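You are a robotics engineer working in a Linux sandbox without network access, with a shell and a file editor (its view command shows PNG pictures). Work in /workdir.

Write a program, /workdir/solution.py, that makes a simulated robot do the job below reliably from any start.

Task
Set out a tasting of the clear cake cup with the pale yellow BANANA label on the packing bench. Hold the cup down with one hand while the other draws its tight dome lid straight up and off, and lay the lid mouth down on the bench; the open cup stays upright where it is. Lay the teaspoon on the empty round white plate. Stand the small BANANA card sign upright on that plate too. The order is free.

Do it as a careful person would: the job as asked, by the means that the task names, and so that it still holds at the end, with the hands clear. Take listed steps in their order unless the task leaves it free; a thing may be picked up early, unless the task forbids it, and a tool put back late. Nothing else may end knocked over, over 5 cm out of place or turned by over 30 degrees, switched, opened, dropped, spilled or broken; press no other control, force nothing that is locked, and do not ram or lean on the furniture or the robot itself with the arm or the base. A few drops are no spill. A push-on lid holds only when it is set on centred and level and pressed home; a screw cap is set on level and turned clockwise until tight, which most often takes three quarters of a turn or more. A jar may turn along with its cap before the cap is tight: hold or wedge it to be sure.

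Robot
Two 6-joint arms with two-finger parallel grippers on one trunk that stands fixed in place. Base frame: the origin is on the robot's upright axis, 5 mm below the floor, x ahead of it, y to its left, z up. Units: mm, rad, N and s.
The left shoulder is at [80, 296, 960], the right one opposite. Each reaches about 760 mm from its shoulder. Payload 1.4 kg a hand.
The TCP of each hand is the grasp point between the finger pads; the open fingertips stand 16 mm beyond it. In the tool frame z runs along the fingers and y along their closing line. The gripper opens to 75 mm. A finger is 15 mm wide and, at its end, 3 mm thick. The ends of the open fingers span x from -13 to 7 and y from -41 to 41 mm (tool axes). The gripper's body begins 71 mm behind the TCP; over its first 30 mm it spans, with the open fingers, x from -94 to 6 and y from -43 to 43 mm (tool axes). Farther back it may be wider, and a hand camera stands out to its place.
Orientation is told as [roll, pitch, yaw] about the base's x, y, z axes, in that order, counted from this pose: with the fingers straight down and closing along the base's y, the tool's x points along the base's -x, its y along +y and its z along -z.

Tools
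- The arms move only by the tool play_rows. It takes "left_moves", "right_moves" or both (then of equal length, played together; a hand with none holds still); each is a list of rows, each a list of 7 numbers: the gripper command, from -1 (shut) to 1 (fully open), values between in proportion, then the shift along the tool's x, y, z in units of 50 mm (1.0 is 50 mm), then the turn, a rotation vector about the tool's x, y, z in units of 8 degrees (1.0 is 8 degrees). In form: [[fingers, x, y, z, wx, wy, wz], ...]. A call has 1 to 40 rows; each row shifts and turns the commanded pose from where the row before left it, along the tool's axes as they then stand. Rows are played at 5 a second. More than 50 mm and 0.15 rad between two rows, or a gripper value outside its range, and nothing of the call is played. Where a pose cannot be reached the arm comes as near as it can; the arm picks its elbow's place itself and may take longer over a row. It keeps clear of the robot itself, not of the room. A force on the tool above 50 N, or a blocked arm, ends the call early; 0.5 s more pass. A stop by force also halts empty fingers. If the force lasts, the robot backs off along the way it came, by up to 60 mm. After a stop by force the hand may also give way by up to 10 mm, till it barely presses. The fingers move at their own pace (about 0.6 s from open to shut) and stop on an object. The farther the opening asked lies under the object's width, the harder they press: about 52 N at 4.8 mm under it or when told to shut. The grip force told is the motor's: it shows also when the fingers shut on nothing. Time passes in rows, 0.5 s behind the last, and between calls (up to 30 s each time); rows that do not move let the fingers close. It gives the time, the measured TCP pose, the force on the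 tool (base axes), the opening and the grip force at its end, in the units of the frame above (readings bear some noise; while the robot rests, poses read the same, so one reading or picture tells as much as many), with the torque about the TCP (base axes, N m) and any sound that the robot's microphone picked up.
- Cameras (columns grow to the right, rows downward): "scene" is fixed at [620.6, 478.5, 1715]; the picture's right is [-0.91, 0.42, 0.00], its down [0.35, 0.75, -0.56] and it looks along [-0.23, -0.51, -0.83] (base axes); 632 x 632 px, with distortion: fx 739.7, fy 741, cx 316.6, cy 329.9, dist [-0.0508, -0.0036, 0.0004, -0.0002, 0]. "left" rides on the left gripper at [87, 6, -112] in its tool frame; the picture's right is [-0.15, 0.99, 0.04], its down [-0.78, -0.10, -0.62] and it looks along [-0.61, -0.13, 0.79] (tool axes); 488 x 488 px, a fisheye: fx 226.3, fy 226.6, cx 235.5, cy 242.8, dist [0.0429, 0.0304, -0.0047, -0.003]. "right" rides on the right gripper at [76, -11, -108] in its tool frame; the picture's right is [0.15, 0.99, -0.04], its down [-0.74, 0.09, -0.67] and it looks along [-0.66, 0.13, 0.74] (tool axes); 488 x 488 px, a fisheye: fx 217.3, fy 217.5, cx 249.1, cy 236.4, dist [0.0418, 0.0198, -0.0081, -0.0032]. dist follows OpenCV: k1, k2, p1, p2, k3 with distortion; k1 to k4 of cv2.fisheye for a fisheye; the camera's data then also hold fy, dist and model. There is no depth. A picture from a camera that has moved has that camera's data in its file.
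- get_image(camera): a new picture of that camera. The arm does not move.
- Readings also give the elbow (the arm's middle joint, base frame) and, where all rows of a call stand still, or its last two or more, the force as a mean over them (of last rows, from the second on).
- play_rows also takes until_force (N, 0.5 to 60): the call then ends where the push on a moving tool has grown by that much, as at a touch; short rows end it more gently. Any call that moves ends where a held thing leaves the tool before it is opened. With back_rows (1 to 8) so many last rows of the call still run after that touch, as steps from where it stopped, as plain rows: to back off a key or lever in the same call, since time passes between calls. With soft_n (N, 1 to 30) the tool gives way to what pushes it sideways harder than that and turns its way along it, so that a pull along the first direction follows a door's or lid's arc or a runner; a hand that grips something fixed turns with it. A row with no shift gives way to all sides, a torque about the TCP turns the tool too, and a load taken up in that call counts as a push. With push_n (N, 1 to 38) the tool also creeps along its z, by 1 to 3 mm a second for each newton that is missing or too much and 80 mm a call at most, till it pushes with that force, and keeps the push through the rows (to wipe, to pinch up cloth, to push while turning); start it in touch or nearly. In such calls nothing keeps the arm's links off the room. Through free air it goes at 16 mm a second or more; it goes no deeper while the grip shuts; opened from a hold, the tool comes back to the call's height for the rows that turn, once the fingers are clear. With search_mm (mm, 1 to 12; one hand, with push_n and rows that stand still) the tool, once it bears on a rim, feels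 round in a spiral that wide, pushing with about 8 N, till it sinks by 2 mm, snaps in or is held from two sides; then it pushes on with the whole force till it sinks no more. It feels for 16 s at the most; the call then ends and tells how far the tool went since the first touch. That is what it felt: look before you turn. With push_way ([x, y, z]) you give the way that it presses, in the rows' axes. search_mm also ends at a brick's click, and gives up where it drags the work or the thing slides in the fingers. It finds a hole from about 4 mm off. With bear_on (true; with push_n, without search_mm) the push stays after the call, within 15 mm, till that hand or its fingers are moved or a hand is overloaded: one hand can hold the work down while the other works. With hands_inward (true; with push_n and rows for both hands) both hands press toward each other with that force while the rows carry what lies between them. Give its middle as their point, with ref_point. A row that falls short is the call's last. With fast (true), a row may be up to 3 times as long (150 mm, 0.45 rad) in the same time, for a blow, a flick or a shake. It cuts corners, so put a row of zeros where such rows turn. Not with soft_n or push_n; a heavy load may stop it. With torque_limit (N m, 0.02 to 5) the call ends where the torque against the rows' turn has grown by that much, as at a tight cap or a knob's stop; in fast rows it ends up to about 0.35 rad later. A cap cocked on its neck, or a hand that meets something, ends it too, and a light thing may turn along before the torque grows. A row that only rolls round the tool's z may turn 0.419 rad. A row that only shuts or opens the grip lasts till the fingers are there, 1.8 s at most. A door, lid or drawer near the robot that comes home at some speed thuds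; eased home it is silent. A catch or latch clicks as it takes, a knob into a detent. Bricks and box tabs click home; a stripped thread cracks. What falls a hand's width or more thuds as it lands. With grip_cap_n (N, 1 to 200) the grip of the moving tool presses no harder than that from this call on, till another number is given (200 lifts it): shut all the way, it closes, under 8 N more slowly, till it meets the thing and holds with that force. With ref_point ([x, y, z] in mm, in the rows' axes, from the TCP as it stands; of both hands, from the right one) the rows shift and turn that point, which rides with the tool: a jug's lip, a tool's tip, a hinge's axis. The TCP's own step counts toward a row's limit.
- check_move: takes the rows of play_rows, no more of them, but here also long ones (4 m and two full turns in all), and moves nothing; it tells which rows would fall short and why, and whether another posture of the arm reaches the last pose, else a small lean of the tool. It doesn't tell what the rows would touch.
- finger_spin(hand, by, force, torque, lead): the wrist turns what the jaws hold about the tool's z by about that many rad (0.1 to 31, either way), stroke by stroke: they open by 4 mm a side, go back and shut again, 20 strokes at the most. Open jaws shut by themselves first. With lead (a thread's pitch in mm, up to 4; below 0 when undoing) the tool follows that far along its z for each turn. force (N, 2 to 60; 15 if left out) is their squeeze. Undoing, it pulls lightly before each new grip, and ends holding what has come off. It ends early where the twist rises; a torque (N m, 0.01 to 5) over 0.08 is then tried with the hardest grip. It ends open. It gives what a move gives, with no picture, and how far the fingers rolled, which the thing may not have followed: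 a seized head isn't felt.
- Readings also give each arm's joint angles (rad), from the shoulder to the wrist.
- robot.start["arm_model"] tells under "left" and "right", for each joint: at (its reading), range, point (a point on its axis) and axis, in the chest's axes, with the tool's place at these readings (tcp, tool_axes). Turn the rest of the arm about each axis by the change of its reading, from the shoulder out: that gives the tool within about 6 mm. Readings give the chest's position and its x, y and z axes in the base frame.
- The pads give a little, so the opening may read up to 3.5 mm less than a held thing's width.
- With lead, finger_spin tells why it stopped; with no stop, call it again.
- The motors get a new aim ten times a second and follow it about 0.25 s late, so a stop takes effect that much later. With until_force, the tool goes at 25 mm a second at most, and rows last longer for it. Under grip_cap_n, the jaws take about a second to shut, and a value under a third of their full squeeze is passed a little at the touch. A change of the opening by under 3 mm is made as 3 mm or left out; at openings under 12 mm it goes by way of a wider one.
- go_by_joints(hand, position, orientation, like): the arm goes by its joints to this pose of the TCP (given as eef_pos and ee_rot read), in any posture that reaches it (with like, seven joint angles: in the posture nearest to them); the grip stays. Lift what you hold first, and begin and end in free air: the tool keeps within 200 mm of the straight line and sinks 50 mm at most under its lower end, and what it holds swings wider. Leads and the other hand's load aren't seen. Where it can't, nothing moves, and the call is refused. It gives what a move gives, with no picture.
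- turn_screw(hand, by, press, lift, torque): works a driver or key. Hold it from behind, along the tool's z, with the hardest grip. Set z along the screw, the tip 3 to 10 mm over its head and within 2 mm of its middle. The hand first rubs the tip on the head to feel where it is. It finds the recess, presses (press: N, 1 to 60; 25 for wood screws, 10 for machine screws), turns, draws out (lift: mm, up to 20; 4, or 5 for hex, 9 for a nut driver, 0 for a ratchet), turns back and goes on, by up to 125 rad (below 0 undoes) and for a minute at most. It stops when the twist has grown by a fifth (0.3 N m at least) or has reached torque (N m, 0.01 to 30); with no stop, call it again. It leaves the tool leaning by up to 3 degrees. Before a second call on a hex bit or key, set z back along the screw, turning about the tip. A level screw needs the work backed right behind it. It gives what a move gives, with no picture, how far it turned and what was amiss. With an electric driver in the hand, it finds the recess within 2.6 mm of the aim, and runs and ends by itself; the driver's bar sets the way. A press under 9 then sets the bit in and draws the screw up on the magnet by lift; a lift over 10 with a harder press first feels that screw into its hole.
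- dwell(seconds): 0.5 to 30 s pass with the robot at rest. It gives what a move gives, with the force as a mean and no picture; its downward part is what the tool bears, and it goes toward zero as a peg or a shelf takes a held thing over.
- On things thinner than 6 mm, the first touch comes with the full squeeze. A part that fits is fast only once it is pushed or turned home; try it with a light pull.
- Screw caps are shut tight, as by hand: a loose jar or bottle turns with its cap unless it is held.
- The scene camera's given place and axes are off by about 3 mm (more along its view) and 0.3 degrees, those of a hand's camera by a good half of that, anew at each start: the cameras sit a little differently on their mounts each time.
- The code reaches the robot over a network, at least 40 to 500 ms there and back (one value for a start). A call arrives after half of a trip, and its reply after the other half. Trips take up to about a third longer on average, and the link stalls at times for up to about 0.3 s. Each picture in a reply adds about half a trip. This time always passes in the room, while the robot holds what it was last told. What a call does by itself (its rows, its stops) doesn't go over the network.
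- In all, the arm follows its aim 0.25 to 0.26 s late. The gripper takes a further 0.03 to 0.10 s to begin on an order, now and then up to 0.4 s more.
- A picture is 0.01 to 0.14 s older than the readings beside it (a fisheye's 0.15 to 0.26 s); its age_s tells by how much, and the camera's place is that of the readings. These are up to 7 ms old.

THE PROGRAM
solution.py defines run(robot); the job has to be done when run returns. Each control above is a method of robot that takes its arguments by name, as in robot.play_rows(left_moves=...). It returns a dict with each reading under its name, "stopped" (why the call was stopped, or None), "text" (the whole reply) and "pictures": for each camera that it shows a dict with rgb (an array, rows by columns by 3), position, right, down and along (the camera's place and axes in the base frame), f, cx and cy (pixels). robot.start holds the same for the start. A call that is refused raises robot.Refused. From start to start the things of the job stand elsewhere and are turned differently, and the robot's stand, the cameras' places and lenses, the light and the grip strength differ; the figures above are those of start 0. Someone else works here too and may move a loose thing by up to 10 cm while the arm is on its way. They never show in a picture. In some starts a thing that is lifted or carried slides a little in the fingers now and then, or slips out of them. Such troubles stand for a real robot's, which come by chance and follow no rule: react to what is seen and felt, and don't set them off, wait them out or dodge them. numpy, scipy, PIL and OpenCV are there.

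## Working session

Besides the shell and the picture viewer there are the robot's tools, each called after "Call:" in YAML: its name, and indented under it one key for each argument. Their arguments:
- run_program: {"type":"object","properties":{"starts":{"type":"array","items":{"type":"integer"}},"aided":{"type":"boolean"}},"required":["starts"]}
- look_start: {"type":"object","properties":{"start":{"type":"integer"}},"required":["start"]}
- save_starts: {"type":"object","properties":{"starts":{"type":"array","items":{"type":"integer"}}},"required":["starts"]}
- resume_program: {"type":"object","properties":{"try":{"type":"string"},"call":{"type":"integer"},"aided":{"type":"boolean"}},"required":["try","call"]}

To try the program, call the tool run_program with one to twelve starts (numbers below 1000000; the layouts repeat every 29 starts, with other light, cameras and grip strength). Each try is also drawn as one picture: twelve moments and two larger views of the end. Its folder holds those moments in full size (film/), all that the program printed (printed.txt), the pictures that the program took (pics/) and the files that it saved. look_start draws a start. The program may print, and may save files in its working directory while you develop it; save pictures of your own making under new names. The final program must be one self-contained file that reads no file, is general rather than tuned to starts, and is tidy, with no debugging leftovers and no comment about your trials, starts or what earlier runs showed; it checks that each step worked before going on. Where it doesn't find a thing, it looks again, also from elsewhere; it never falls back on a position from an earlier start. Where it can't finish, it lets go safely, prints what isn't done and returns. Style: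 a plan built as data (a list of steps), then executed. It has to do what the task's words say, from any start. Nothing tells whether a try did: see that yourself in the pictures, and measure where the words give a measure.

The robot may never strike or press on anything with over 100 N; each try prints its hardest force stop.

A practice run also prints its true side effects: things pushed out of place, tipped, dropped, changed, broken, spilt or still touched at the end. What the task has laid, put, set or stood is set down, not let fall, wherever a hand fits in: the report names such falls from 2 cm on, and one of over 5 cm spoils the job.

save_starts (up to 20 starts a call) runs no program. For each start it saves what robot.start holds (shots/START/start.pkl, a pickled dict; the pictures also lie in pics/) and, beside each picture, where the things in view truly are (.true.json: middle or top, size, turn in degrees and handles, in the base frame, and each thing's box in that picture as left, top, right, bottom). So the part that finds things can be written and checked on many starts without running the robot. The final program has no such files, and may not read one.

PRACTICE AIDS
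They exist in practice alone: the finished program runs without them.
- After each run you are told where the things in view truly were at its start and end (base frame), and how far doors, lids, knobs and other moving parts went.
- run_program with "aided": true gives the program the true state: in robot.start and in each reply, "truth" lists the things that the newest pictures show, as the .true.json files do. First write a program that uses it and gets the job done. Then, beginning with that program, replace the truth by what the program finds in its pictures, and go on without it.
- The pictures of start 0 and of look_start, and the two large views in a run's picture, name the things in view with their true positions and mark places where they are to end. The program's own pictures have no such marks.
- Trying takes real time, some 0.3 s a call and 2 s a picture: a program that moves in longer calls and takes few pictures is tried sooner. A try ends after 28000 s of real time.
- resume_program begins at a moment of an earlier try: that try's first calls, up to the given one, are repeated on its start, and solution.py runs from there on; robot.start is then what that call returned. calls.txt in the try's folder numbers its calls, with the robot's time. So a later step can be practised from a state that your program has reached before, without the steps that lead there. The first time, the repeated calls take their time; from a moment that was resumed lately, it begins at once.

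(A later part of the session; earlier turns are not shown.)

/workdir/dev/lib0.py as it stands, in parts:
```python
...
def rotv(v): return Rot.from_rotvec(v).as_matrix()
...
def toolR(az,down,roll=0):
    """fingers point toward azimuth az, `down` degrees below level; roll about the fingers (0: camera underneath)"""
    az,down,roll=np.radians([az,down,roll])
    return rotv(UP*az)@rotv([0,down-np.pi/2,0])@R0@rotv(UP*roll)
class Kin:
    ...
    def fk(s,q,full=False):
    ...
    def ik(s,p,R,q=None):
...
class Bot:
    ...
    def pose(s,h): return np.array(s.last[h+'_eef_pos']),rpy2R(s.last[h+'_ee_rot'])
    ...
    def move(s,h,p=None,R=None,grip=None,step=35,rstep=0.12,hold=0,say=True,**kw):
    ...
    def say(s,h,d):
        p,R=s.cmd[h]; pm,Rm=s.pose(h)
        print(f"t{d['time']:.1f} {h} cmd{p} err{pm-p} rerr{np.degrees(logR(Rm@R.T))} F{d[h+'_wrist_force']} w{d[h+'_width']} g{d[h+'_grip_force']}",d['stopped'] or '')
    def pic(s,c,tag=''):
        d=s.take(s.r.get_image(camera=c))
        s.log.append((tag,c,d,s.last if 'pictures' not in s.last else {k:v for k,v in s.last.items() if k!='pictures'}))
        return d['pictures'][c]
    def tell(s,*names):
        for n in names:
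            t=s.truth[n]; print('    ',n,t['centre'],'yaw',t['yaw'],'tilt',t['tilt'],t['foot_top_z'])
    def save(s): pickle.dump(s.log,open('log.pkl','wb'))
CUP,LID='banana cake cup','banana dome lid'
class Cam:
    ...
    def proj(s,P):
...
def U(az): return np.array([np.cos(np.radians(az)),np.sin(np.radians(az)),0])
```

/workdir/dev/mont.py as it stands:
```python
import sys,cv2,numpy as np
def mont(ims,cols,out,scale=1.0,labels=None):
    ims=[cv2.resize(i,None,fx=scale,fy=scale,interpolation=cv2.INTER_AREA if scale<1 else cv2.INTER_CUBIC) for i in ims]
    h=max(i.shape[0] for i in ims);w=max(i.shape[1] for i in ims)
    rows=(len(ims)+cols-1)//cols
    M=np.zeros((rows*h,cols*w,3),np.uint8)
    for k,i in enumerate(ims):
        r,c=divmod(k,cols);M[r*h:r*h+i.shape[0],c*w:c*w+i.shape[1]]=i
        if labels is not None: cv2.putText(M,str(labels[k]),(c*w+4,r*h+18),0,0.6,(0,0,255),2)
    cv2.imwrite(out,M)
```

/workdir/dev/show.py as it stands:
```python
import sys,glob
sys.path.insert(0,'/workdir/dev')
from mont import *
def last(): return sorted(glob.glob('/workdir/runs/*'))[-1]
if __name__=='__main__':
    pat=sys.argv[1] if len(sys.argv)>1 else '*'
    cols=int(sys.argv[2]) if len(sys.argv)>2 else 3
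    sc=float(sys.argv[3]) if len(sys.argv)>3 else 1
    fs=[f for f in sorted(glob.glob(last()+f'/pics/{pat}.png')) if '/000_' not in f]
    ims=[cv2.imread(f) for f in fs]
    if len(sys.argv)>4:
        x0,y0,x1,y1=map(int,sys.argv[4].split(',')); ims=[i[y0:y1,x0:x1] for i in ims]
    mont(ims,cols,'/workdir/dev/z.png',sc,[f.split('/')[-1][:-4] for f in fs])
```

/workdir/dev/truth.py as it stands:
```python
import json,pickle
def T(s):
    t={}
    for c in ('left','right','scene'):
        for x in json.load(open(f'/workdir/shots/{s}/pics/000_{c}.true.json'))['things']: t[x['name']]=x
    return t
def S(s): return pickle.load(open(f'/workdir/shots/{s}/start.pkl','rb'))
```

Call:
run_program:
  starts: [0]
  aided: true

```text
start 0: the program ran to its end; ended at 67 s after 38 calls; force stops 0; side effects: cup banana was pushed out of place; cup banana was moved or tipped; picture: runs/005_start0/film.png
truly, at the start (base frame, mm): banana cake cup middle [512.0, 226.0, 933.0], turned -97.0 degrees; teaspoon middle [501.0, 105.0, 912.0], turned 168.0 degrees; side plate middle [521.0, -50.0, 915.0], turned 94.0 degrees; banana sign middle [604.0, -238.0, 929.0], turned 22.0 degrees; small banana cake middle [512.0, 226.0, 939.0], turned -69.0 degrees; banana dome lid middle [512.0, 226.0, 979.0], turned -97.0 degrees; left bench cupboard door middle [390.0, 166.0, 515.0], turned to 0.0 degrees (shut 0.0, open 108.0); right bench cupboard door middle [436.0, -398.0, 515.0], turned to 0.0 degrees (shut 0.0, open 108.0); spare silk sunflower middle [746.0, -275.0, 955.0], turned 95.0 degrees; bud pot middle [743.0, -276.0, 931.0], turned 95.0 degrees
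truly, at the end (base frame, mm): banana cake cup middle [553.0, 179.0, 933.0], turned -95.0 degrees; teaspoon middle [501.0, 105.0, 912.0], turned 168.0 degrees; side plate middle [521.0, -50.0, 915.0], turned 94.0 degrees; banana sign middle [604.0, -238.0, 929.0], turned 22.0 degrees; small banana cake middle [553.0, 180.0, 939.0], turned -68.0 degrees; banana dome lid middle [553.0, 179.0, 979.0], turned -95.0 degrees; microwave door middle [778.0, 320.0, 1046.0], turned to 0.0 degrees (shut 0.0, open 100.0); microwave timer dial middle [769.0, 89.0, 1002.0], turned to 0.0 degrees (shut 0.0, open 300.0); glass of glaze middle [741.0, 12.0, 947.0], turned 112.0 degrees; microwave power dial middle [769.0, 89.0, 1099.0], turned to 180.0 degrees (shut 0.0, open 180.0); right bench cupboard door middle [436.0, -398.0, 515.0], turned to 0.0 degrees (shut 0.0, open 108.0); microwave turntable middle [943.0, 325.0, 953.0], turned to 0.0 degrees (shut 0.0, open 90.0); spare silk sunflower middle [746.0, -275.0, 955.0], turned 95.0 degrees; bud pot middle [743.0, -276.0, 931.0], turned 95.0 degrees
truly, parts that move: left bench cupboard door turns from 0 (shut) to 108 (open) degrees: 0 at the start, 0 to 0 on the way, 0 at the end; right bench cupboard door turns from 0 (shut) to 108 (open) degrees: 0 at the start, 0 to 0 on the way, 0 at the end; microwave door turns from 0 (shut) to 100 (open) degrees: 0 at the start, 0 to 0 on the way, 0 at the end; microwave timer dial turns from 0 (shut) to 300 (open) degrees: 0 at the start, 0 to 0 on the way, 0 at the end; microwave power dial turns from 0 (shut) to 180 (open) degrees: 180 at the start, 180 to 180 on the way, 180 at the end; microwave turntable turns from 0 (shut) to 90 (open) degrees: 0 at the start, 0 to 0 on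 the way, 0 at the end
1.4 left cmd[ 298.3  243.7 1015.3] err[ 3.6  1.1 -2.7] rerr[-0.1 -0.1  0.1] F[-5.1, -0.7, -2.9] w75.0 g0.0 
[-0.414, 0.335, 0.0, 1.588, 1.15, 0.855, 1.682]
t8.0 left cmd[475.6 291.6 945. ] err[-1.6  2.1  6.5] rerr[ 0.6 -0.8 -0.1] F[0.2, 1.4, 1.7] w75.0 g0.1 
t11.0 left cmd[497.5 252.2 945. ] err[-4.3 -0.3  3.5] rerr[-0.3  0.  -0.3] F[-6.0, -0.3, 0.4] w75.0 g0.0 
     banana cake cup [518.0, 222.0, 933.0] yaw -93.0 tilt 0 [905.0, 961.0]
t13.9 left cmd[497.5 252.2 945. ] err[-1.3 -0.   4.9] rerr[-0.2 -0.6 -0. ] F[-0.9, -0.3, 0.9] w67.4 g6.3 
t15.7 left cmd[497.5 252.2 945. ] err[-1.4  0.2  4.9] rerr[-0.2 -0.6 -0. ] F[-2.1, -0.5, 0.5] w66.0 g19.7 
t18.3 left cmd[497.5 252.2 970. ] err[-3.   0.7 -7.4] rerr[-0.   1.1  0.3] F[-1.9, -1.2, -1.6] w62.1 g17.6 
     banana cake cup [520.0, 221.0, 940.0] yaw -93.0 tilt 9 [901.0, 978.0]
     banana cake cup [526.0, 219.0, 933.0] yaw -93.0 tilt 0 [904.0, 961.0]
[-0.384, 0.681, 0.0, 1.054, 1.515, 0.845, 1.407]
t26.7 left cmd[506.6 291.4 945. ] err[1.2 2.5 2.9] rerr[ 0.5 -0.5 -0.1] F[3.5, 1.7, 1.9] w75.0 g0.1 
t29.8 left cmd[518.2 248.  945. ] err[-0.2  2.  -3.6] rerr[ 0.1  0.6 -0.1] F[7.2, 4.1, -0.3] w75.0 g0.1 
     banana cake cup [532.0, 212.0, 933.0] yaw -88.0 tilt 0 [904.0, 961.0]
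t36.5 left cmd[518.2 248.  945. ] err[-0.2  1.8 -3.4] rerr[ 0.2  0.5 -0.1] F[2.2, 2.2, -0.7] w0.5 g0.0 
t38.4 left cmd[518.2 248.  945. ] err[-0.2  1.8 -3.4] rerr[ 0.2  0.5 -0.1] F[2.8, 1.7, 0.1] w0.5 g0.1 
t40.4 left cmd[518.2 248.  970. ] err[-1.1  1.4 -7.3] rerr[ 0.1  0.9 -0. ] F[2.5, 2.0, -1.6] w0.5 g0.1 
     banana cake cup [542.0, 194.0, 933.0] yaw -92.0 tilt 0 [904.0, 961.0]
     banana cake cup [542.0, 194.0, 933.0] yaw -92.0 tilt 0 [904.0, 961.0]
[-0.33, 0.845, 0.0, 0.916, 1.522, 0.846, 1.349]
t48.2 left cmd[544.6 269.  945. ] err[-17.   10.5 -19.6] rerr[ 0.2 -1.7 11.4] F[3.7, 5.8, 7.5] w74.5 g0.1 
t51.3 left cmd[543. 224. 945.] err[ -8.1  18.  -22.2] rerr[ 2.  -2.2 12.1] F[7.3, 8.0, 6.8] w74.8 g0.0 
     banana cake cup [542.0, 194.0, 933.0] yaw -92.0 tilt 0 [904.0, 961.0]
t58.0 left cmd[543. 224. 945.] err[-10.   11.  -20.9] rerr[ 0.7 -1.9 11.9] F[-1.3, 1.8, 6.2] w0.0 g0.6 
t59.8 left cmd[543. 224. 945.] err[-10.   11.  -20.9] rerr[ 0.7 -1.9 11.9] F[-0.5, 3.1, 6.0] w0.0 g0.8 
t61.9 left cmd[543. 224. 970.] err[-13.1   5.4 -36.8] rerr[ 0.6 -0.3 11.2] F[-3.8, -1.3, -0.6] w0.0 g0.0 
     banana cake cup [553.0, 180.0, 933.0] yaw -96.0 tilt 0 [905.0, 961.0]
     banana cake cup [553.0, 179.0, 933.0] yaw -95.0 tilt 0 [905.0, 961.0]
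```

```bash
cd /workdir && python3 dev/show.py '*left' 2 1.6 80,80,400,340; head -4 $(ls -d runs/*|tail -1)/printed.txt
```

```text
t1.4 left cmd[ 298.3  243.7 1015.3] err[ 3.6  1.1 -2.7] rerr[-0.1 -0.1  0.1] F[-5.1, -0.7, -2.9] w75.0 g0.0 
[-0.414, 0.335, 0.0, 1.588, 1.15, 0.855, 1.682]
t8.0 left cmd[475.6 291.6 945. ] err[-1.6  2.1  6.5] rerr[ 0.6 -0.8 -0.1] F[0.2, 1.4, 1.7] w75.0 g0.1 
t11.0 left cmd[497.5 252.2 945. ] err[-4.3 -0.3  3.5] rerr[-0.3  0.  -0.3] F[-6.0, -0.3, 0.4] w75.0 g0.0 
```

View /workdir/dev/z.png

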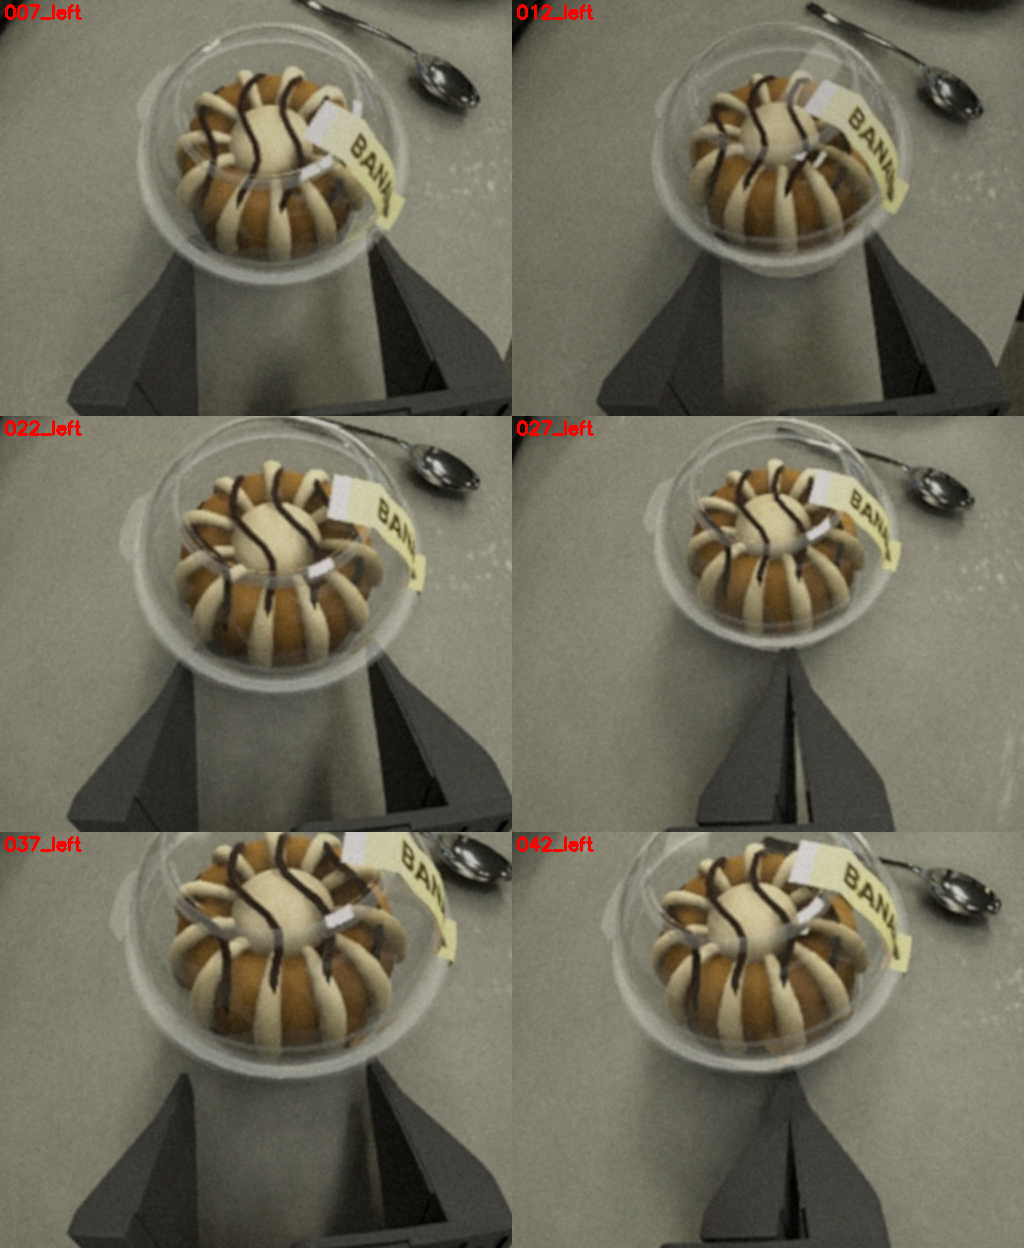

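```bash
cd /workdir/dev && cat >> lib0.py <<'E'
def ortho(cam,z,x0=330,x1=830,y0=-200,y1=520,res=1.5,img=None):
    X,Y=np.meshgrid(np.arange(x1,x0,-res),np.arange(y1,y0,-res),indexing='ij')
    uv=cam.proj(np.dstack([X,Y,X*0+z])).astype(np.float32)
    return cv2.remap(cam.rgb if img is None else img,uv[...,0],uv[...,1],cv2.INTER_LINEAR)
E
python3 -c "
from lib0 import *
from mont import *
from truth import *
L=pickle.load(open('../runs/003_start0/log.pkl','rb'));L5=pickle.load(open('../runs/005_start0/log.pkl','rb'))
cams=[Cam(S(0)['pictures']['scene']),Cam(L[1][2]['pictures']['left']),Cam(L5[0][2]['pictures']['left']),Cam(S(26)['pictures']['scene']),Cam(S(3)['pictures']['scene']),Cam(S(29)['pictures']['scene'])]
ims=[]
for c in cams:
    g=np.log(c.rgb.astype(np.float32).mean(2)+5)
    o=ortho(c,905,img=g)
    o=cv2.GaussianBlur(o,(0,0),1.5)-cv2.GaussianBlur(o,(0,0),8)
    ims.append(cv2.cvtColor(np.clip(128+o*3000,0,255).astype(np.uint8),cv2.COLOR_GRAY2BGR))
mont(ims,3,'z.png')
"
```

```text
(no output)
```

View /workdir/dev/z.png

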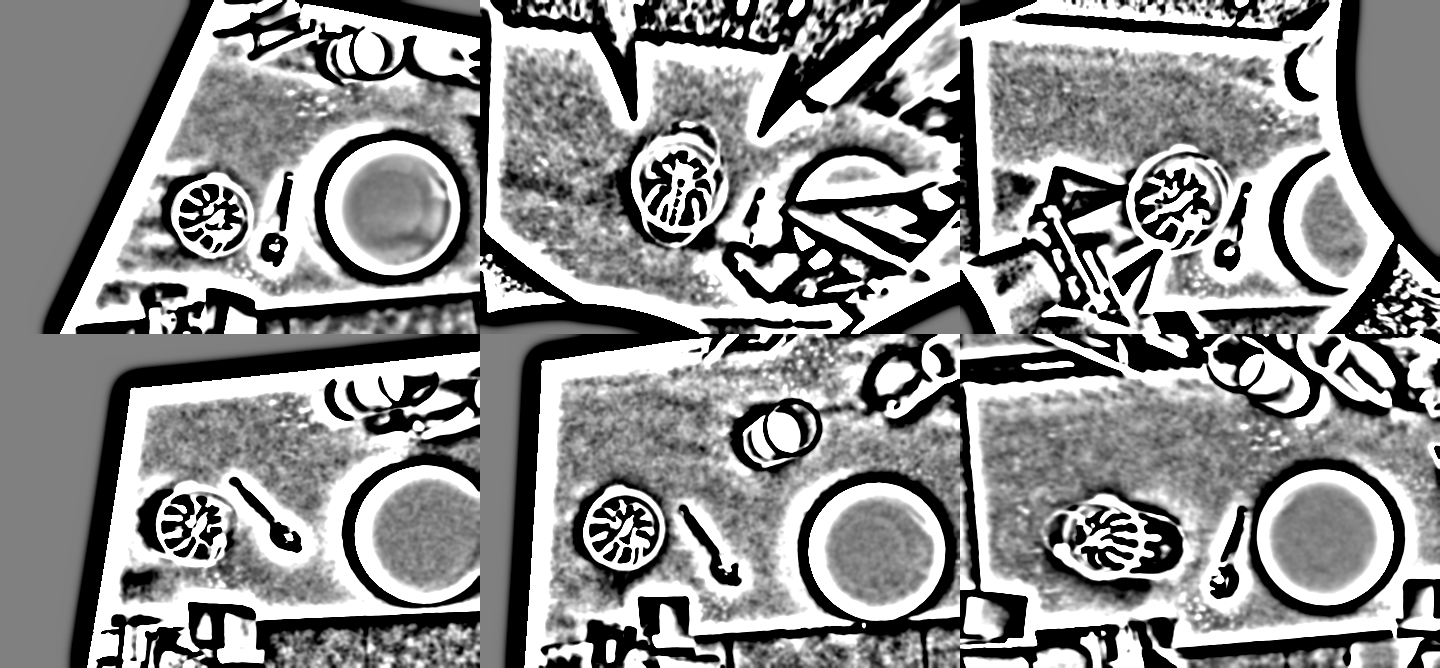

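```bash
cd /workdir && cat > dev/e4.py <<'E'
def run(robot):
    b=Bot(robot)
    for h in ('left','right'): b.move(h,b.cmd[h][0]+[0,0,130],say=False)
    zb=b.truth['side plate']['foot_top_z'][0]
    c=np.r_[b.truth[CUP]['centre'][:2],zb]
    az=-61;u=U(az);Rl=toolR(az,48,180)
    b.move('left',c-u*110+UP*110,toolR(az,60,-90),say=False)
    b.move('left',c-u*110+UP*110,Rl,say=False)
    b.move('left',c-u*75+UP*40,Rl)
    b.move('left',c-u*34+UP*36,Rl,step=4)
    b.pic('left');b.tell(CUP)
    c=np.r_[b.truth[CUP]['centre'][:2],zb]
    ar=np.degrees(np.arctan2(c[1]+300,c[0]-60)); v=U(ar); Rr=toolR(ar,20,90)
    g=c-v*45+UP*(68.6+4)-Rr[:,2]*16
    b.move('right',g-v*100+UP*100,Rr,grip=50,say=False)
    b.move('right',g-v*30+UP*5)
    b.pic('right')
    b.move('right',g,step=4)
    b.move('right',b.cmd['right'][0]+0.8*(g-b.pose('right')[0]),step=4)
    b.pic('right');b.tell(CUP)
    b.move('right',grip=0,grip_cap_n=12,hold=5)
    b.pic('right');b.tell(CUP,LID)
    b.move('left',grip=0,grip_cap_n=15,hold=3)
    for i in range(7):
        b.move('right',b.cmd['right'][0]+UP*8,step=8)
        b.say('left',b.last)
        b.pic('right');b.tell(CUP,LID)
    b.save()
E
cat dev/lib0.py dev/e4.py > solution.py
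```

```text
(no output)
```

Call:
run_program:
  starts: [0]
  aided: true

```text
start 0: the program ran to its end; ended at 39 s after 30 calls; force stops 0; side effects: cup banana was pushed out of place; cup banana is still touched; cup banana/cap is still touched; picture: runs/006_start0/film.png
truly, at the start (base frame, mm): banana cake cup middle [512.0, 226.0, 933.0], turned -97.0 degrees; teaspoon middle [501.0, 105.0, 912.0], turned 168.0 degrees; side plate middle [521.0, -50.0, 915.0], turned 94.0 degrees; banana sign middle [604.0, -238.0, 929.0], turned 22.0 degrees; small banana cake middle [512.0, 226.0, 939.0], turned -69.0 degrees; banana dome lid middle [512.0, 226.0, 979.0], turned -97.0 degrees; left bench cupboard door middle [390.0, 166.0, 515.0], turned to 0.0 degrees (shut 0.0, open 108.0); right bench cupboard door middle [436.0, -398.0, 515.0], turned to 0.0 degrees (shut 0.0, open 108.0); spare silk sunflower middle [746.0, -275.0, 955.0], turned 95.0 degrees; bud pot middle [743.0, -276.0, 931.0], turned 95.0 degrees
truly, at the end (base frame, mm): banana cake cup middle [520.0, 212.0, 949.0], turned -95.0 degrees; teaspoon middle [501.0, 105.0, 912.0], turned 168.0 degrees; side plate middle [521.0, -50.0, 915.0], turned 94.0 degrees; banana sign middle [604.0, -238.0, 929.0], turned 22.0 degrees; small banana cake middle [520.0, 215.0, 955.0], turned -65.0 degrees; banana dome lid middle [522.0, 228.0, 993.0], turned -95.0 degrees; microwave timer dial middle [769.0, 89.0, 1002.0], turned to 0.0 degrees (shut 0.0, open 300.0); microwave door middle [778.0, 320.0, 1046.0], turned to 0.0 degrees (shut 0.0, open 100.0); glass of glaze middle [741.0, 12.0, 947.0], turned 112.0 degrees; microwave power dial middle [769.0,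 89.0, 1099.0], turned to 180.0 degrees (shut 0.0, open 180.0); cream jug middle [738.0, -128.0, 955.0], turned -137.0 degrees
truly, parts that move: left bench cupboard door turns from 0 (shut) to 108 (open) degrees: 0 at the start, 0 to 0 on the way, 0 at the end; right bench cupboard door turns from 0 (shut) to 108 (open) degrees: 0 at the start, 0 to 0 on the way, 0 at the end; microwave door turns from 0 (shut) to 100 (open) degrees: 0 at the start, 0 to 0 on the way, 0 at the end; microwave timer dial turns from 0 (shut) to 300 (open) degrees: 0 at the start, 0 to 0 on the way, 0 at the end; microwave power dial turns from 0 (shut) to 180 (open) degrees: 180 at the start, 180 to 180 on the way, 180 at the end
.7, -0.7] w4.8 g10.3 
t31.1 left cmd[495.5 255.7 941. ] err[-0.9  0.5  5. ] rerr[-0.  -0.8 -0.1] F[-2.8, -0.5, 1.1] w60.0 g9.3 
     banana cake cup [522.0, 219.0, 943.0] yaw -94.0 tilt 13 [901.0, 984.0]
     banana dome lid [526.0, 230.0, 988.0] yaw -94.0 tilt 13 [954.0, 1022.0]
t32.7 right cmd[478.6 178.6 994. ] err[3.7 0.4 1.2] rerr[ 1.1 -1.  -0.3] F[0.2, 0.3, -1.7] w4.8 g10.7 
t32.7 left cmd[495.5 255.7 941. ] err[-0.9  0.2  4.9] rerr[-0.  -0.7 -0.2] F[-3.3, 0.0, 0.3] w59.1 g12.3 
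     banana cake cup [522.0, 219.0, 942.0] yaw -94.0 tilt 13 [901.0, 984.0]
     banana dome lid [527.0, 229.0, 988.0] yaw -94.0 tilt 13 [954.0, 1022.0]
t33.7 right cmd[ 478.6  178.6 1002. ] err[ 3.9  0.2 -6.3] rerr[ 0.2 -0.2 -0.3] F[-0.4, -0.3, -3.1] w4.8 g10.9 
t33.7 left cmd[495.5 255.7 941. ] err[-0.9  0.2  4.9] rerr[-0.  -0.7 -0.2] F[-3.0, 0.5, 1.1] w59.1 g11.2 
     banana cake cup [522.0, 219.0, 942.0] yaw -94.0 tilt 13 [901.0, 983.0]
     banana dome lid [527.0, 228.0, 988.0] yaw -94.0 tilt 13 [954.0, 1021.0]
t34.8 right cmd[ 478.6  178.6 1010. ] err[  3.1  -0.9 -14.2] rerr[-0.4  0.4 -0.4] F[0.8, 0.4, -2.5] w4.8 g11.2 
t34.8 left cmd[495.5 255.7 941. ] err[-1.3 -0.6  4.6] rerr[-0.1 -0.6 -0.2] F[-2.1, -0.8, 0.6] w58.9 g10.5 
     banana cake cup [522.0, 218.0, 942.0] yaw -95.0 tilt 13 [901.0, 983.0]
     banana dome lid [526.0, 227.0, 988.0] yaw -95.0 tilt 13 [954.0, 1021.0]
t35.8 right cmd[ 478.6  178.6 1018. ] err[  2.4  -1.7 -21. ] rerr[-1.3  1.4 -0.4] F[2.3, 3.4, -2.9] w4.8 g10.7 
t35.8 left cmd[495.5 255.7 941. ] err[-2.  -1.6  4.7] rerr[-0.2 -0.5 -0.4] F[-2.5, -1.5, 0.2] w58.9 g10.5 
     banana cake cup [521.0, 217.0, 942.0] yaw -95.0 tilt 13 [901.0, 984.0]
     banana dome lid [525.0, 226.0, 988.0] yaw -95.0 tilt 13 [954.0, 1022.0]
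t36.9 right cmd[ 478.6  178.6 1026. ] err[  0.2  -1.7 -26.4] rerr[-2.   1.9 -0.4] F[0.7, -0.8, -3.9] w4.6 g9.5 
t36.9 left cmd[495.5 255.7 941. ] err[-3.  -1.9  4.5] rerr[-0.3 -0.2 -0.4] F[-3.4, -1.7, 0.7] w58.7 g9.2 
     banana cake cup [520.0, 215.0, 944.0] yaw -95.0 tilt 15 [902.0, 986.0]
     banana dome lid [523.0, 226.0, 989.0] yaw -95.0 tilt 15 [955.0, 1024.0]
t38.6 right cmd[ 478.6  178.6 1034. ] err[  0.3  -2.4 -28.9] rerr[-2.4  2.3 -0.3] F[-2.2, -1.4, -4.6] w3.9 g9.4 
t38.6 left cmd[495.5 255.7 941. ] err[-3.3 -3.4  5.3] rerr[-0.8 -0.2 -0.5] F[-1.7, -0.2, 1.0] w57.5 g9.6 
     banana cake cup [520.0, 212.0, 949.0] yaw -95.0 tilt 19 [906.0, 992.0]
     banana dome lid [522.0, 228.0, 993.0] yaw -95.0 tilt 19 [957.0, 1029.0]
```

```bash
cd /workdir && python3 dev/show.py '*right' 5 1.1 100,40,400,340; head -14 $(ls -d runs/*|tail -1)/printed.txt
```

```text
t9.4 left cmd[475.6 291.6 945. ] err[-0.   3.5  5.1] rerr[ 0.4 -1.1 -0.3] F[0.2, 0.6, 1.9] w75.0 g0.1 
t12.2 left cmd[495.5 255.7 941. ] err[-0.9  1.4  7.3] rerr[-0.3 -1.  -0. ] F[-0.6, 0.6, 2.2] w75.0 g0.0 
     banana cake cup [519.0, 221.0, 933.0] yaw -93.0 tilt 0 [904.0, 961.0]
t17.2 right cmd[459.5 153.4 988.1] err[-1.3 -3.5  2.4] rerr[-0.4  0.   0. ] F[-3.4, -4.2, 1.4] w49.9 g0.1 
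t19.7 right cmd[479.3 176.  983.1] err[ 0.9 -3.4  6.3] rerr[ 0.2 -0.9 -0.1] F[-4.3, -4.4, 0.6] w49.9 g0.0 
t20.8 right cmd[478.6 178.6 978. ] err[ 0.1 -3.2  4.2] rerr[-0.1 -0.4 -0. ] F[-5.1, -6.1, 0.9] w49.9 g0.1 
     banana cake cup [519.0, 221.0, 933.0] yaw -93.0 tilt 0 [905.0, 961.0]
t27.6 right cmd[478.6 178.6 978. ] err[ 2.8 -0.3 12. ] rerr[ 1.3 -1.2 -0.1] F[-1.9, -1.5, 1.1] w8.1 g6.9 
     banana cake cup [519.0, 222.0, 939.0] yaw -92.0 tilt 9 [901.0, 978.0]
     banana dome lid [523.0, 228.0, 986.0] yaw -92.0 tilt 9 [956.0, 1016.0]
t30.3 left cmd[495.5 255.7 941. ] err[-1.   0.3  5.1] rerr[-0.1 -0.8 -0.1] F[-3.2, -0.7, 1.1] w60.0 g9.0 
t31.1 right cmd[478.6 178.6 986. ] err[3.9 1.2 9.5] rerr[ 1.6 -1.4 -0.1] F[3.7, 1.7, -0.7] w4.8 g10.3 
t31.1 left cmd[495.5 255.7 941. ] err[-0.9  0.5  5. ] rerr[-0.  -0.8 -0.1] F[-2.8, -0.5, 1.1] w60.0 g9.3 
     banana cake cup [522.0, 219.0, 943.0] yaw -94.0 tilt 13 [901.0, 984.0]
```

View /workdir/dev/z.png

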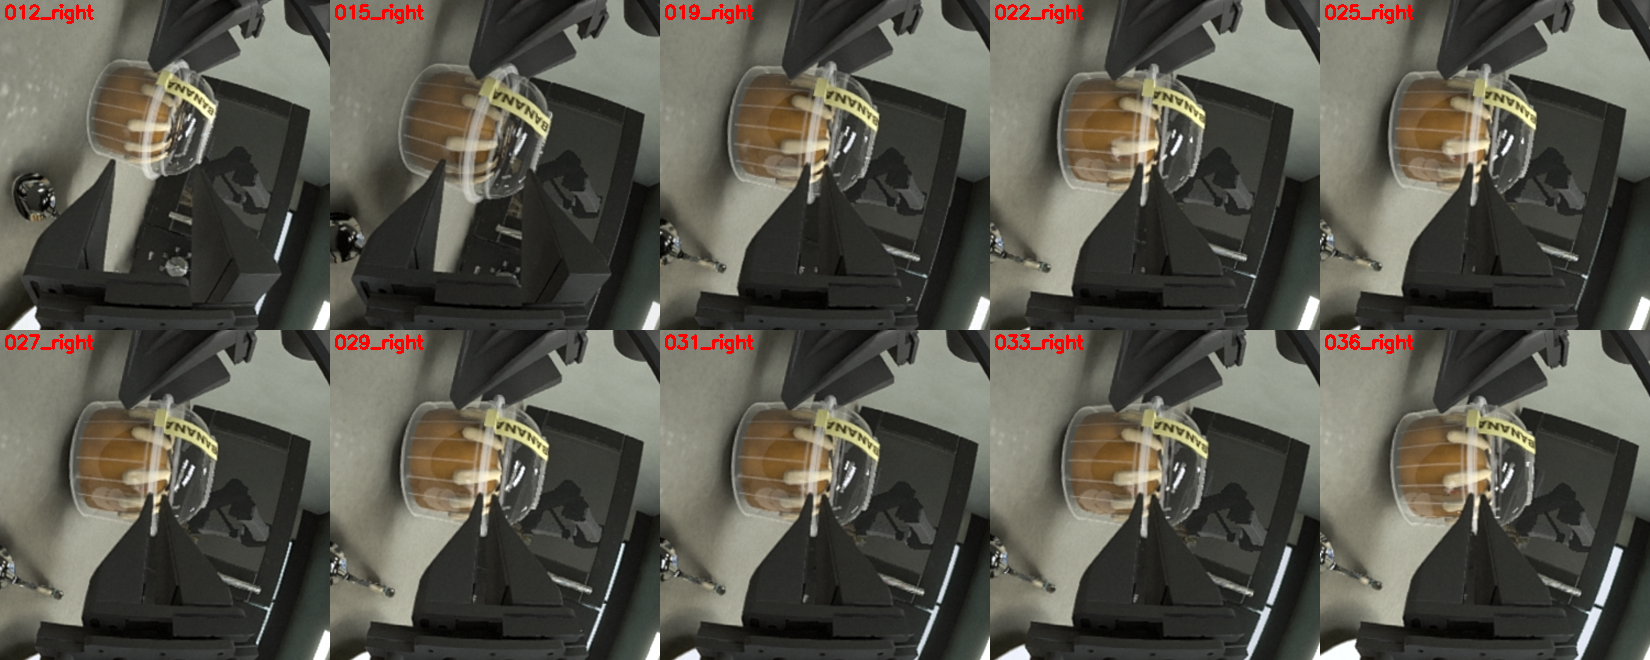

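```bash
cd /workdir && cat > dev/e5.py <<'E'
def run(robot):
    b=Bot(robot)
    K={h:Kin(robot.start['arm_model'][h],np.array(robot.start['chest position'])) for h in ('left','right')}
    for h in ('left','right'): b.move(h,b.cmd[h][0]+[0,0,130],say=False)
    zb=b.truth['side plate']['foot_top_z'][0]
    c=np.r_[b.truth[CUP]['centre'][:2],zb]
    az=-61;u=U(az);Rl=toolR(az,48,180)
    b.move('left',c-u*110+UP*110,toolR(az,60,-90),say=False)
    b.move('left',c-u*110+UP*110,Rl,say=False)
    b.move('left',c-u*75+UP*40,Rl,say=False)
    b.move('left',c-u*34+UP*34,Rl,step=4)
    b.move('left',grip=0,grip_cap_n=10,hold=3)
    b.move('left',grip=0,grip_cap_n=40,hold=3)
    b.pic('left');b.tell(CUP)
    c=np.r_[b.truth[CUP]['centre'][:2],zb]
    ar=np.degrees(np.arctan2(c[1]+300,c[0]-60)); v=U(ar); Rr=toolR(ar,2,90)
    g=c-v*50+UP*(59+6)-Rr[:,2]*16
    b.move('right',g-v*100+UP*100,Rr,grip=24,say=False)
    b.move('right',g-v*25+UP*30,say=False)
    b.move('right',g-v*20,step=8,say=False)
    b.pic('right')
    b.move('right',g,step=4,say=False)
    b.move('right',b.cmd['right'][0]+0.8*(g-b.pose('right')[0]),step=4)
    b.pic('right');b.tell(CUP)
    b.move('right',grip=0,grip_cap_n=200,hold=3)
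    b.pic('right');b.tell(CUP)
    C=np.diag(1/np.array([80,80,1e9,80,16,16,16])/1000)
    base={h:b.cmd[h] for h in K}
    J={h:K[h].fk(b.last[h+'_joint angles'],True)[2] for h in K}
    for P in range(2,21,2):
        for h,sg in (('left',-1),('right',1)):
            d=J[h]@C@J[h].T@[0,0,sg*P,0,0,0]
            b.move(h,base[h][0]+d[:3],rotv(d[3:])@base[h][1],step=8)
        q,_=K['right'].ik(*b.cmd['right'],b.last['right_joint angles']); print('    dq',np.degrees(q-b.last['right_joint angles']),b.last['right_wrist_torque'],[ (k,v) for k,v in b.last.items() if 'sound' in k or 'heard' in k])
        b.pic('right');b.tell(CUP,LID)
        if np.linalg.norm(np.subtract(b.truth[CUP]['centre'],b.truth[LID]['centre']))>52:break
    b.pic('left')
    b.save()
E
cat dev/lib0.py dev/e5.py > solution.py
```

```text
(no output)
```

Call:
run_program:
  starts: [0]
  aided: true

```text
start 0: the program ran to its end; ended at 55 s after 49 calls; force stops 0; side effects: cup banana was pushed out of place; cup banana is still touched; cup banana/cap is still touched; cup banana was moved or tipped; cup banana/cap does not stay where it was left; cup banana does not stay where it was left; picture: runs/007_start0/film.png
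truly, at the start (base frame, mm): banana cake cup middle [512.0, 226.0, 933.0], turned -97.0 degrees; teaspoon middle [501.0, 105.0, 912.0], turned 168.0 degrees; side plate middle [521.0, -50.0, 915.0], turned 94.0 degrees; banana sign middle [604.0, -238.0, 929.0], turned 22.0 degrees; small banana cake middle [512.0, 226.0, 939.0], turned -69.0 degrees; banana dome lid middle [512.0, 226.0, 979.0], turned -97.0 degrees; left bench cupboard door middle [390.0, 166.0, 515.0], turned to 0.0 degrees (shut 0.0, open 108.0); right bench cupboard door middle [436.0, -398.0, 515.0], turned to 0.0 degrees (shut 0.0, open 108.0); spare silk sunflower middle [746.0, -275.0, 955.0], turned 95.0 degrees; bud pot middle [743.0, -276.0, 931.0], turned 95.0 degrees
truly, at the end (base frame, mm): banana cake cup middle [547.0, 232.0, 1093.0], turned -91.0 degrees; teaspoon middle [501.0, 105.0, 912.0], turned 168.0 degrees; side plate middle [521.0, -50.0, 915.0], turned 94.0 degrees; banana sign middle [604.0, -238.0, 929.0], turned 22.0 degrees; small banana cake middle [547.0, 236.0, 1099.0], turned -62.0 degrees; banana dome lid middle [546.0, 249.0, 1137.0], turned -92.0 degrees; microwave power dial middle [769.0, 89.0, 1099.0], turned to 180.0 degrees (shut 0.0, open 180.0); microwave timer dial middle [769.0, 89.0, 1002.0], turned to 0.0 degrees (shut 0.0, open 300.0); microwave door middle [778.0, 320.0, 1046.0], turned to 0.0 degrees (shut 0.0, open 100.0); glass of glaze middle [741.0, 12.0, 947.0], turned 112.0 degrees; cream jug middle [738.0, -128.0, 955.0], turned -137.0 degrees
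truly, parts that move: left bench cupboard door turns from 0 (shut) to 108 (open) degrees: 0 at the start, 0 to 0 on the way, 0 at the end; right bench cupboard door turns from 0 (shut) to 108 (open) degrees: 0 at the start, 0 to 0 on the way, 0 at the end; microwave door turns from 0 (shut) to 100 (open) degrees: 0 at the start, 0 to 0 on the way, 0 at the end; microwave timer dial turns from 0 (shut) to 300 (open) degrees: 0 at the start, 0 to 0 on the way, 0 at the end; microwave power dial turns from 0 (shut) to 180 (open) degrees: 180 at the start, 180 to 180 on the way, 180 at the end
 rerr[-5.2  4.5 -0.5] F[-2.4, -2.9, -1.8] w0.9 g51.8 
    dq [ 0.3 -1.8  0.  -1.3 -3.8 -0.   0.7] [-0.05, 0.01, 0.06] []
     banana cake cup [531.0, 213.0, 972.0] yaw -88.0 tilt 30 [919.0, 1025.0]
     banana dome lid [535.0, 236.0, 1013.0] yaw -89.0 tilt 30 [965.0, 1060.0]
t42.8 left cmd[477.6 262.  886.3] err[13.  -0.1 31.2] rerr[-0.6 -6.2 -0.7] F[-3.0, 0.5, 8.2] w0.0 g13.2 
t44.1 right cmd[ 488.5  181.8 1091.4] err[  6.7   1.5 -46.4] rerr[-5.4  4.6 -0.5] F[-1.6, -2.1, -1.1] w0.9 g51.2 
    dq [ 0.3 -1.8  0.  -1.3 -4.1 -0.   0.9] [-0.09, 0.05, 0.01] []
     banana cake cup [536.0, 217.0, 993.0] yaw -89.0 tilt 28 [942.0, 1045.0]
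     banana dome lid [539.0, 239.0, 1034.0] yaw -90.0 tilt 28 [989.0, 1080.0]
t45.3 left cmd[474.6 263.1 877.5] err[16.4 -0.1 39.2] rerr[-0.8 -7.2 -0.7] F[-0.6, -0.8, 11.7] w0.0 g12.9 
t46.6 right cmd[ 489.8  183.  1112.3] err[  8.    2.7 -44.7] rerr[-5.4  4.6 -0.6] F[-0.5, -1.1, -1.7] w0.7 g50.7 
    dq [ 0.3 -1.6  0.  -1.4 -4.1 -0.   0.9] [-0.1, 0.04, 0.04] []
     banana cake cup [539.0, 220.0, 1018.0] yaw -90.0 tilt 26 [969.0, 1067.0]
     banana dome lid [541.0, 241.0, 1060.0] yaw -91.0 tilt 26 [1017.0, 1103.0]
t47.8 left cmd[471.6 264.1 868.7] err[19.8 -1.4 46.7] rerr[-1.1 -8.3 -1. ] F[-4.2, -0.3, 15.4] w0.0 g13.1 
t49.1 right cmd[ 491.1  184.3 1133.2] err[  8.2   2.8 -41.4] rerr[-4.9  3.9 -0.5] F[-4.5, -4.1, 0.9] w0.7 g51.1 
    dq [ 0.4 -1.4  0.  -1.6 -3.2  0.2  0.9] [-0.13, 0.12, 0.02] []
     banana cake cup [542.0, 224.0, 1046.0] yaw -91.0 tilt 24 [999.0, 1093.0]
     banana dome lid [542.0, 243.0, 1089.0] yaw -91.0 tilt 24 [1049.0, 1128.0]
t50.5 left cmd[468.6 265.1 859.9] err[22.8 -2.3 54.2] rerr[-1.5 -9.4 -1.1] F[-5.2, -1.7, 17.6] w0.0 g12.7 
t51.7 right cmd[ 492.4  185.5 1154.1] err[  9.6   3.7 -38.2] rerr[-4.7  3.8 -0.6] F[-4.8, -4.5, -0.5] w0.7 g50.4 
    dq [ 0.3 -1.3  0.  -1.5 -3.4  0.1  0.9] [-0.03, 0.03, 0.01] []
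     banana cake cup [545.0, 227.0, 1072.0] yaw -91.0 tilt 23 [1026.0, 1119.0]
     banana dome lid [545.0, 245.0, 1116.0] yaw -92.0 tilt 23 [1076.0, 1155.0]
t53.0 left cmd[465.6 266.2 851.1] err[26.1 -2.5 62. ] rerr[ -1.6 -10.4  -1.2] F[-4.9, -1.7, 21.1] w0.0 g13.3 
t54.2 right cmd[ 493.7  186.8 1175. ] err[ 10.    6.4 -39.6] rerr[-4.7  4.  -0.6] F[-4.1, -4.0, -0.3] w0.7 g50.7 
    dq [ 0.2 -1.3  0.  -1.6 -3.3 -0.   0.8] [-0.04, 0.05, 0.01] []
     banana cake cup [547.0, 232.0, 1094.0] yaw -91.0 tilt 21 [1047.0, 1140.0]
     banana dome lid [546.0, 249.0, 1137.0] yaw -92.0 tilt 21 [1098.0, 1177.0]
```

```bash
cd /workdir && python3 dev/show.py '*right' 5 1.0 100,40,400,340
```

```text
(no output)
```

View /workdir/dev/z.png

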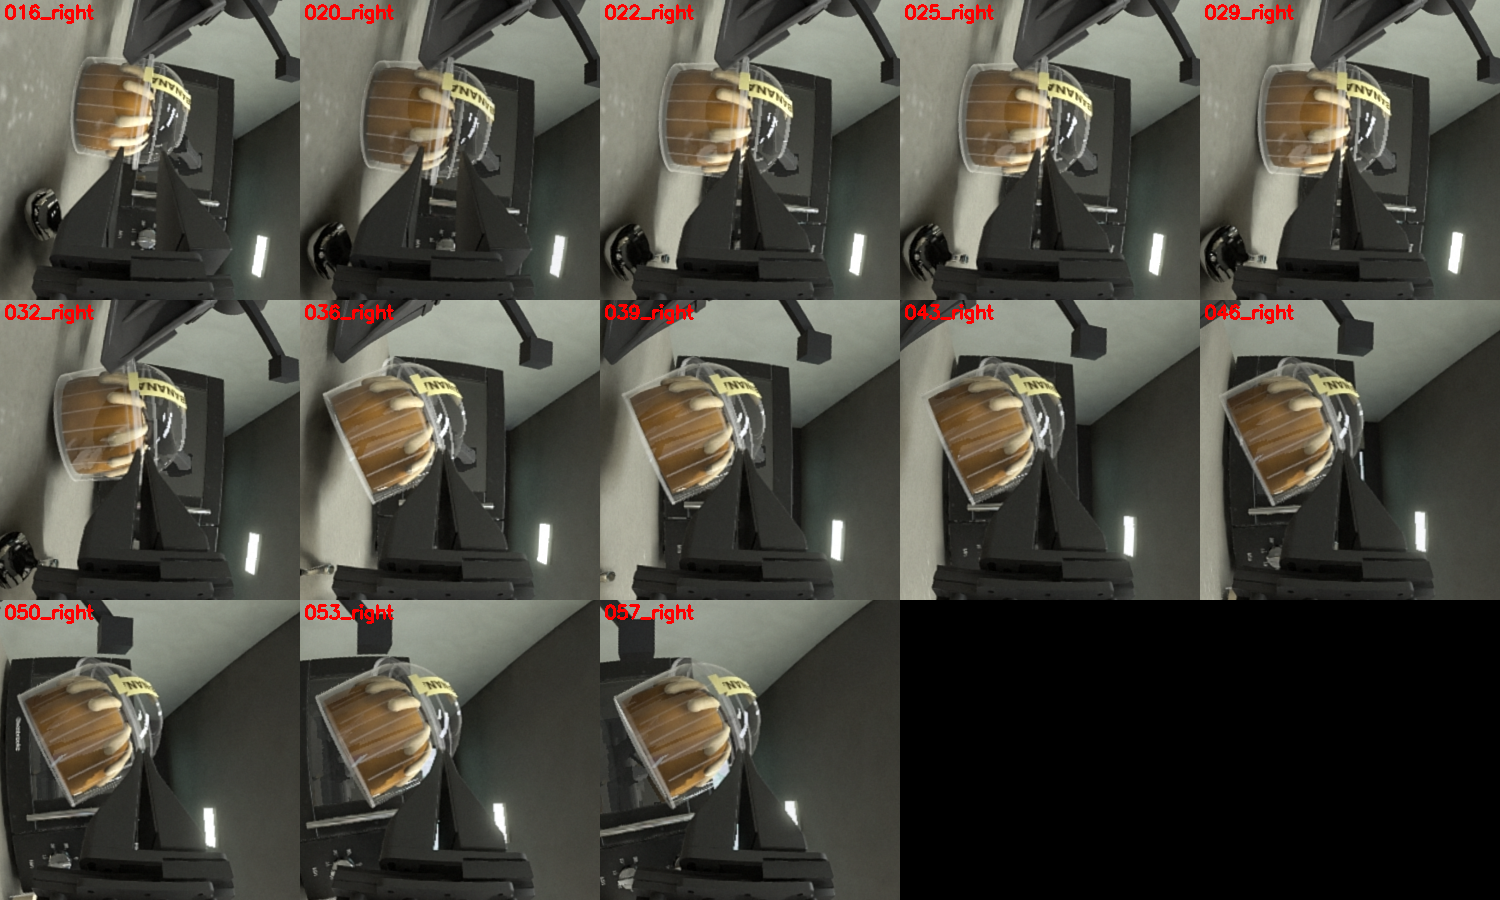

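```bash
cd /workdir && head -31 $(ls -d runs/*|tail -1)/printed.txt | grep -v 'dome lid'
```

```text
t12.3 left cmd[495.5 255.7 939. ] err[-1.7  1.2  7. ] rerr[-0.2 -0.9 -0.4] F[-1.5, 0.1, 1.5] w75.0 g0.0 
t15.1 left cmd[495.5 255.7 939. ] err[-0.   0.7  5.9] rerr[-0.1 -0.9 -0.1] F[-0.6, 0.0, 1.0] w59.6 g8.0 
t16.5 left cmd[495.5 255.7 939. ] err[-0.   0.7  5.9] rerr[-0.1 -0.9 -0.1] F[-1.3, 0.6, 0.7] w57.0 g35.6 
     banana cake cup [525.0, 221.0, 933.0] yaw -93.0 tilt 0 [905.0, 961.0]
t25.7 right cmd[480.7 174.3 966. ] err[ 0.5 -2.3  4.4] rerr[ 0.  -0.3  0.1] F[-2.4, -4.2, 2.0] w24.6 g0.0 
     banana cake cup [525.0, 221.0, 933.0] yaw -93.0 tilt 0 [905.0, 961.0]
t27.8 right cmd[480.7 174.3 966. ] err[ 0.4 -2.2  6.4] rerr[ 0.7 -0.6  0. ] F[-2.2, -3.8, 2.3] w3.7 g52.1 
     banana cake cup [526.0, 220.0, 934.0] yaw -92.0 tilt 2 [904.0, 965.0]
t29.0 left cmd[492.5 256.8 930.2] err[ 3.  -0.5 14.4] rerr[-0.8 -2.3 -0.3] F[-2.4, 0.2, 3.0] w56.6 g32.7 
t30.3 right cmd[482.  175.5 986.9] err[ -0.7  -3.6 -12.4] rerr[-1.5  1.3  0. ] F[-2.3, -2.9, -2.3] w3.5 g51.7 
    dq [ 0.2 -0.2  0.  -1.  -0.8  0.2  0.2] [0.06, -0.12, 0.07] []
     banana cake cup [526.0, 220.0, 935.0] yaw -92.0 tilt 3 [903.0, 967.0]
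t31.5 left cmd[489.5 257.8 921.4] err[ 6.1 -1.5 22.9] rerr[-1.7 -3.6 -0.4] F[-1.1, 1.0, 5.7] w55.9 g29.2 
t32.8 right cmd[ 483.3  176.8 1007.8] err[ -1.   -4.3 -30.7] rerr[-3.5  3.1 -0.3] F[-2.2, -3.3, -1.6] w3.0 g51.6 
    dq [ 0.2 -0.7  0.  -1.7 -2.1 -0.   0.5] [0.12, -0.1, 0.04] []
     banana cake cup [527.0, 219.0, 936.0] yaw -92.0 tilt 5 [903.0, 969.0]
t34.0 left cmd[486.5 258.9 912.6] err[ 9.5 -2.7 30.9] rerr[-2.6 -4.9 -0.3] F[0.6, 0.8, 7.6] w55.2 g37.7 
t35.3 right cmd[ 484.6  178.  1028.7] err[ -1.9  -2.2 -44.8] rerr[-5.5  4.3  0.1] F[-3.7, -3.8, -1.1] w2.5 g51.6 
    dq [ 0.2 -1.3  0.  -1.9 -3.8  0.3  1. ] [-0.15, 0.06, 0.02] []
     banana cake cup [528.0, 220.0, 942.0] yaw -92.0 tilt 12 [900.0, 983.0]
t37.5 left cmd[491.7 262.8 920.4] err[0. 0. 0.] rerr[0. 0. 0.] F[0.6, 0.1, -0.1] w0.0 g12.4 stopped in row 1 (left hand): the held thing left the tool; the commanded pose is now the measured one
t38.7 right cmd[ 485.9  179.3 1049.6] err[  2.6  -2.  -42.1] rerr[-4.6  4.1 -0.4] F[-0.6, -0.2, -1.2] w0.9 g51.9 
    dq [ 0.2 -1.7  0.  -1.6 -3.  -0.1  0.5] [0.02, 0.0, 0.03] []
     banana cake cup [527.0, 209.0, 952.0] yaw -88.0 tilt 31 [898.0, 1007.0]
t40.4 left cmd[480.6 261.  895.1] err[10.1  0.9 23.9] rerr[-0.5 -4.9 -0.4] F[0.8, 0.6, 7.2] w0.0 g12.8 
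t41.6 right cmd[ 487.2  180.5 1070.5] err[  5.1   0.3 -45.2] rerr[-5.2  4.5 -0.5] F[-2.4, -2.9, -1.8] w0.9 g51.8 
    dq [ 0.3 -1.8  0.  -1.3 -3.8 -0.   0.7] [-0.05, 0.01, 0.06] []
```

```bash
cd /workdir/dev && cat > a4.py <<'E'
from lib0 import *
from mont import *
def ld(r): return pickle.load(open(f'../runs/{r}/log.pkl','rb'))
a=ld('005_start0')[0][2]['pictures']['left']['rgb'][80:280,150:350]
b=ld('007_start0')[1][2]['pictures']['right']['rgb'][70:230,150:310]
ims=[]
for i in (a,b):
    f=i.astype(np.float32)+6
    w=np.log(f[...,0]/f[...,2]); y=np.log(f[...,1]/f[...,2])-0.55*w
    for k in (i[...,::-1],cv2.cvtColor(np.clip(np.log(f[...,2])*110-330,0,255).astype(np.uint8),8),cv2.cvtColor(np.clip(w*200,0,255).astype(np.uint8),8)):
        ims.append(cv2.resize(k,(600,600),interpolation=cv2.INTER_CUBIC))
mont(ims,3,'z.png')
E
python3 a4.py
```

```text
(no output)
```

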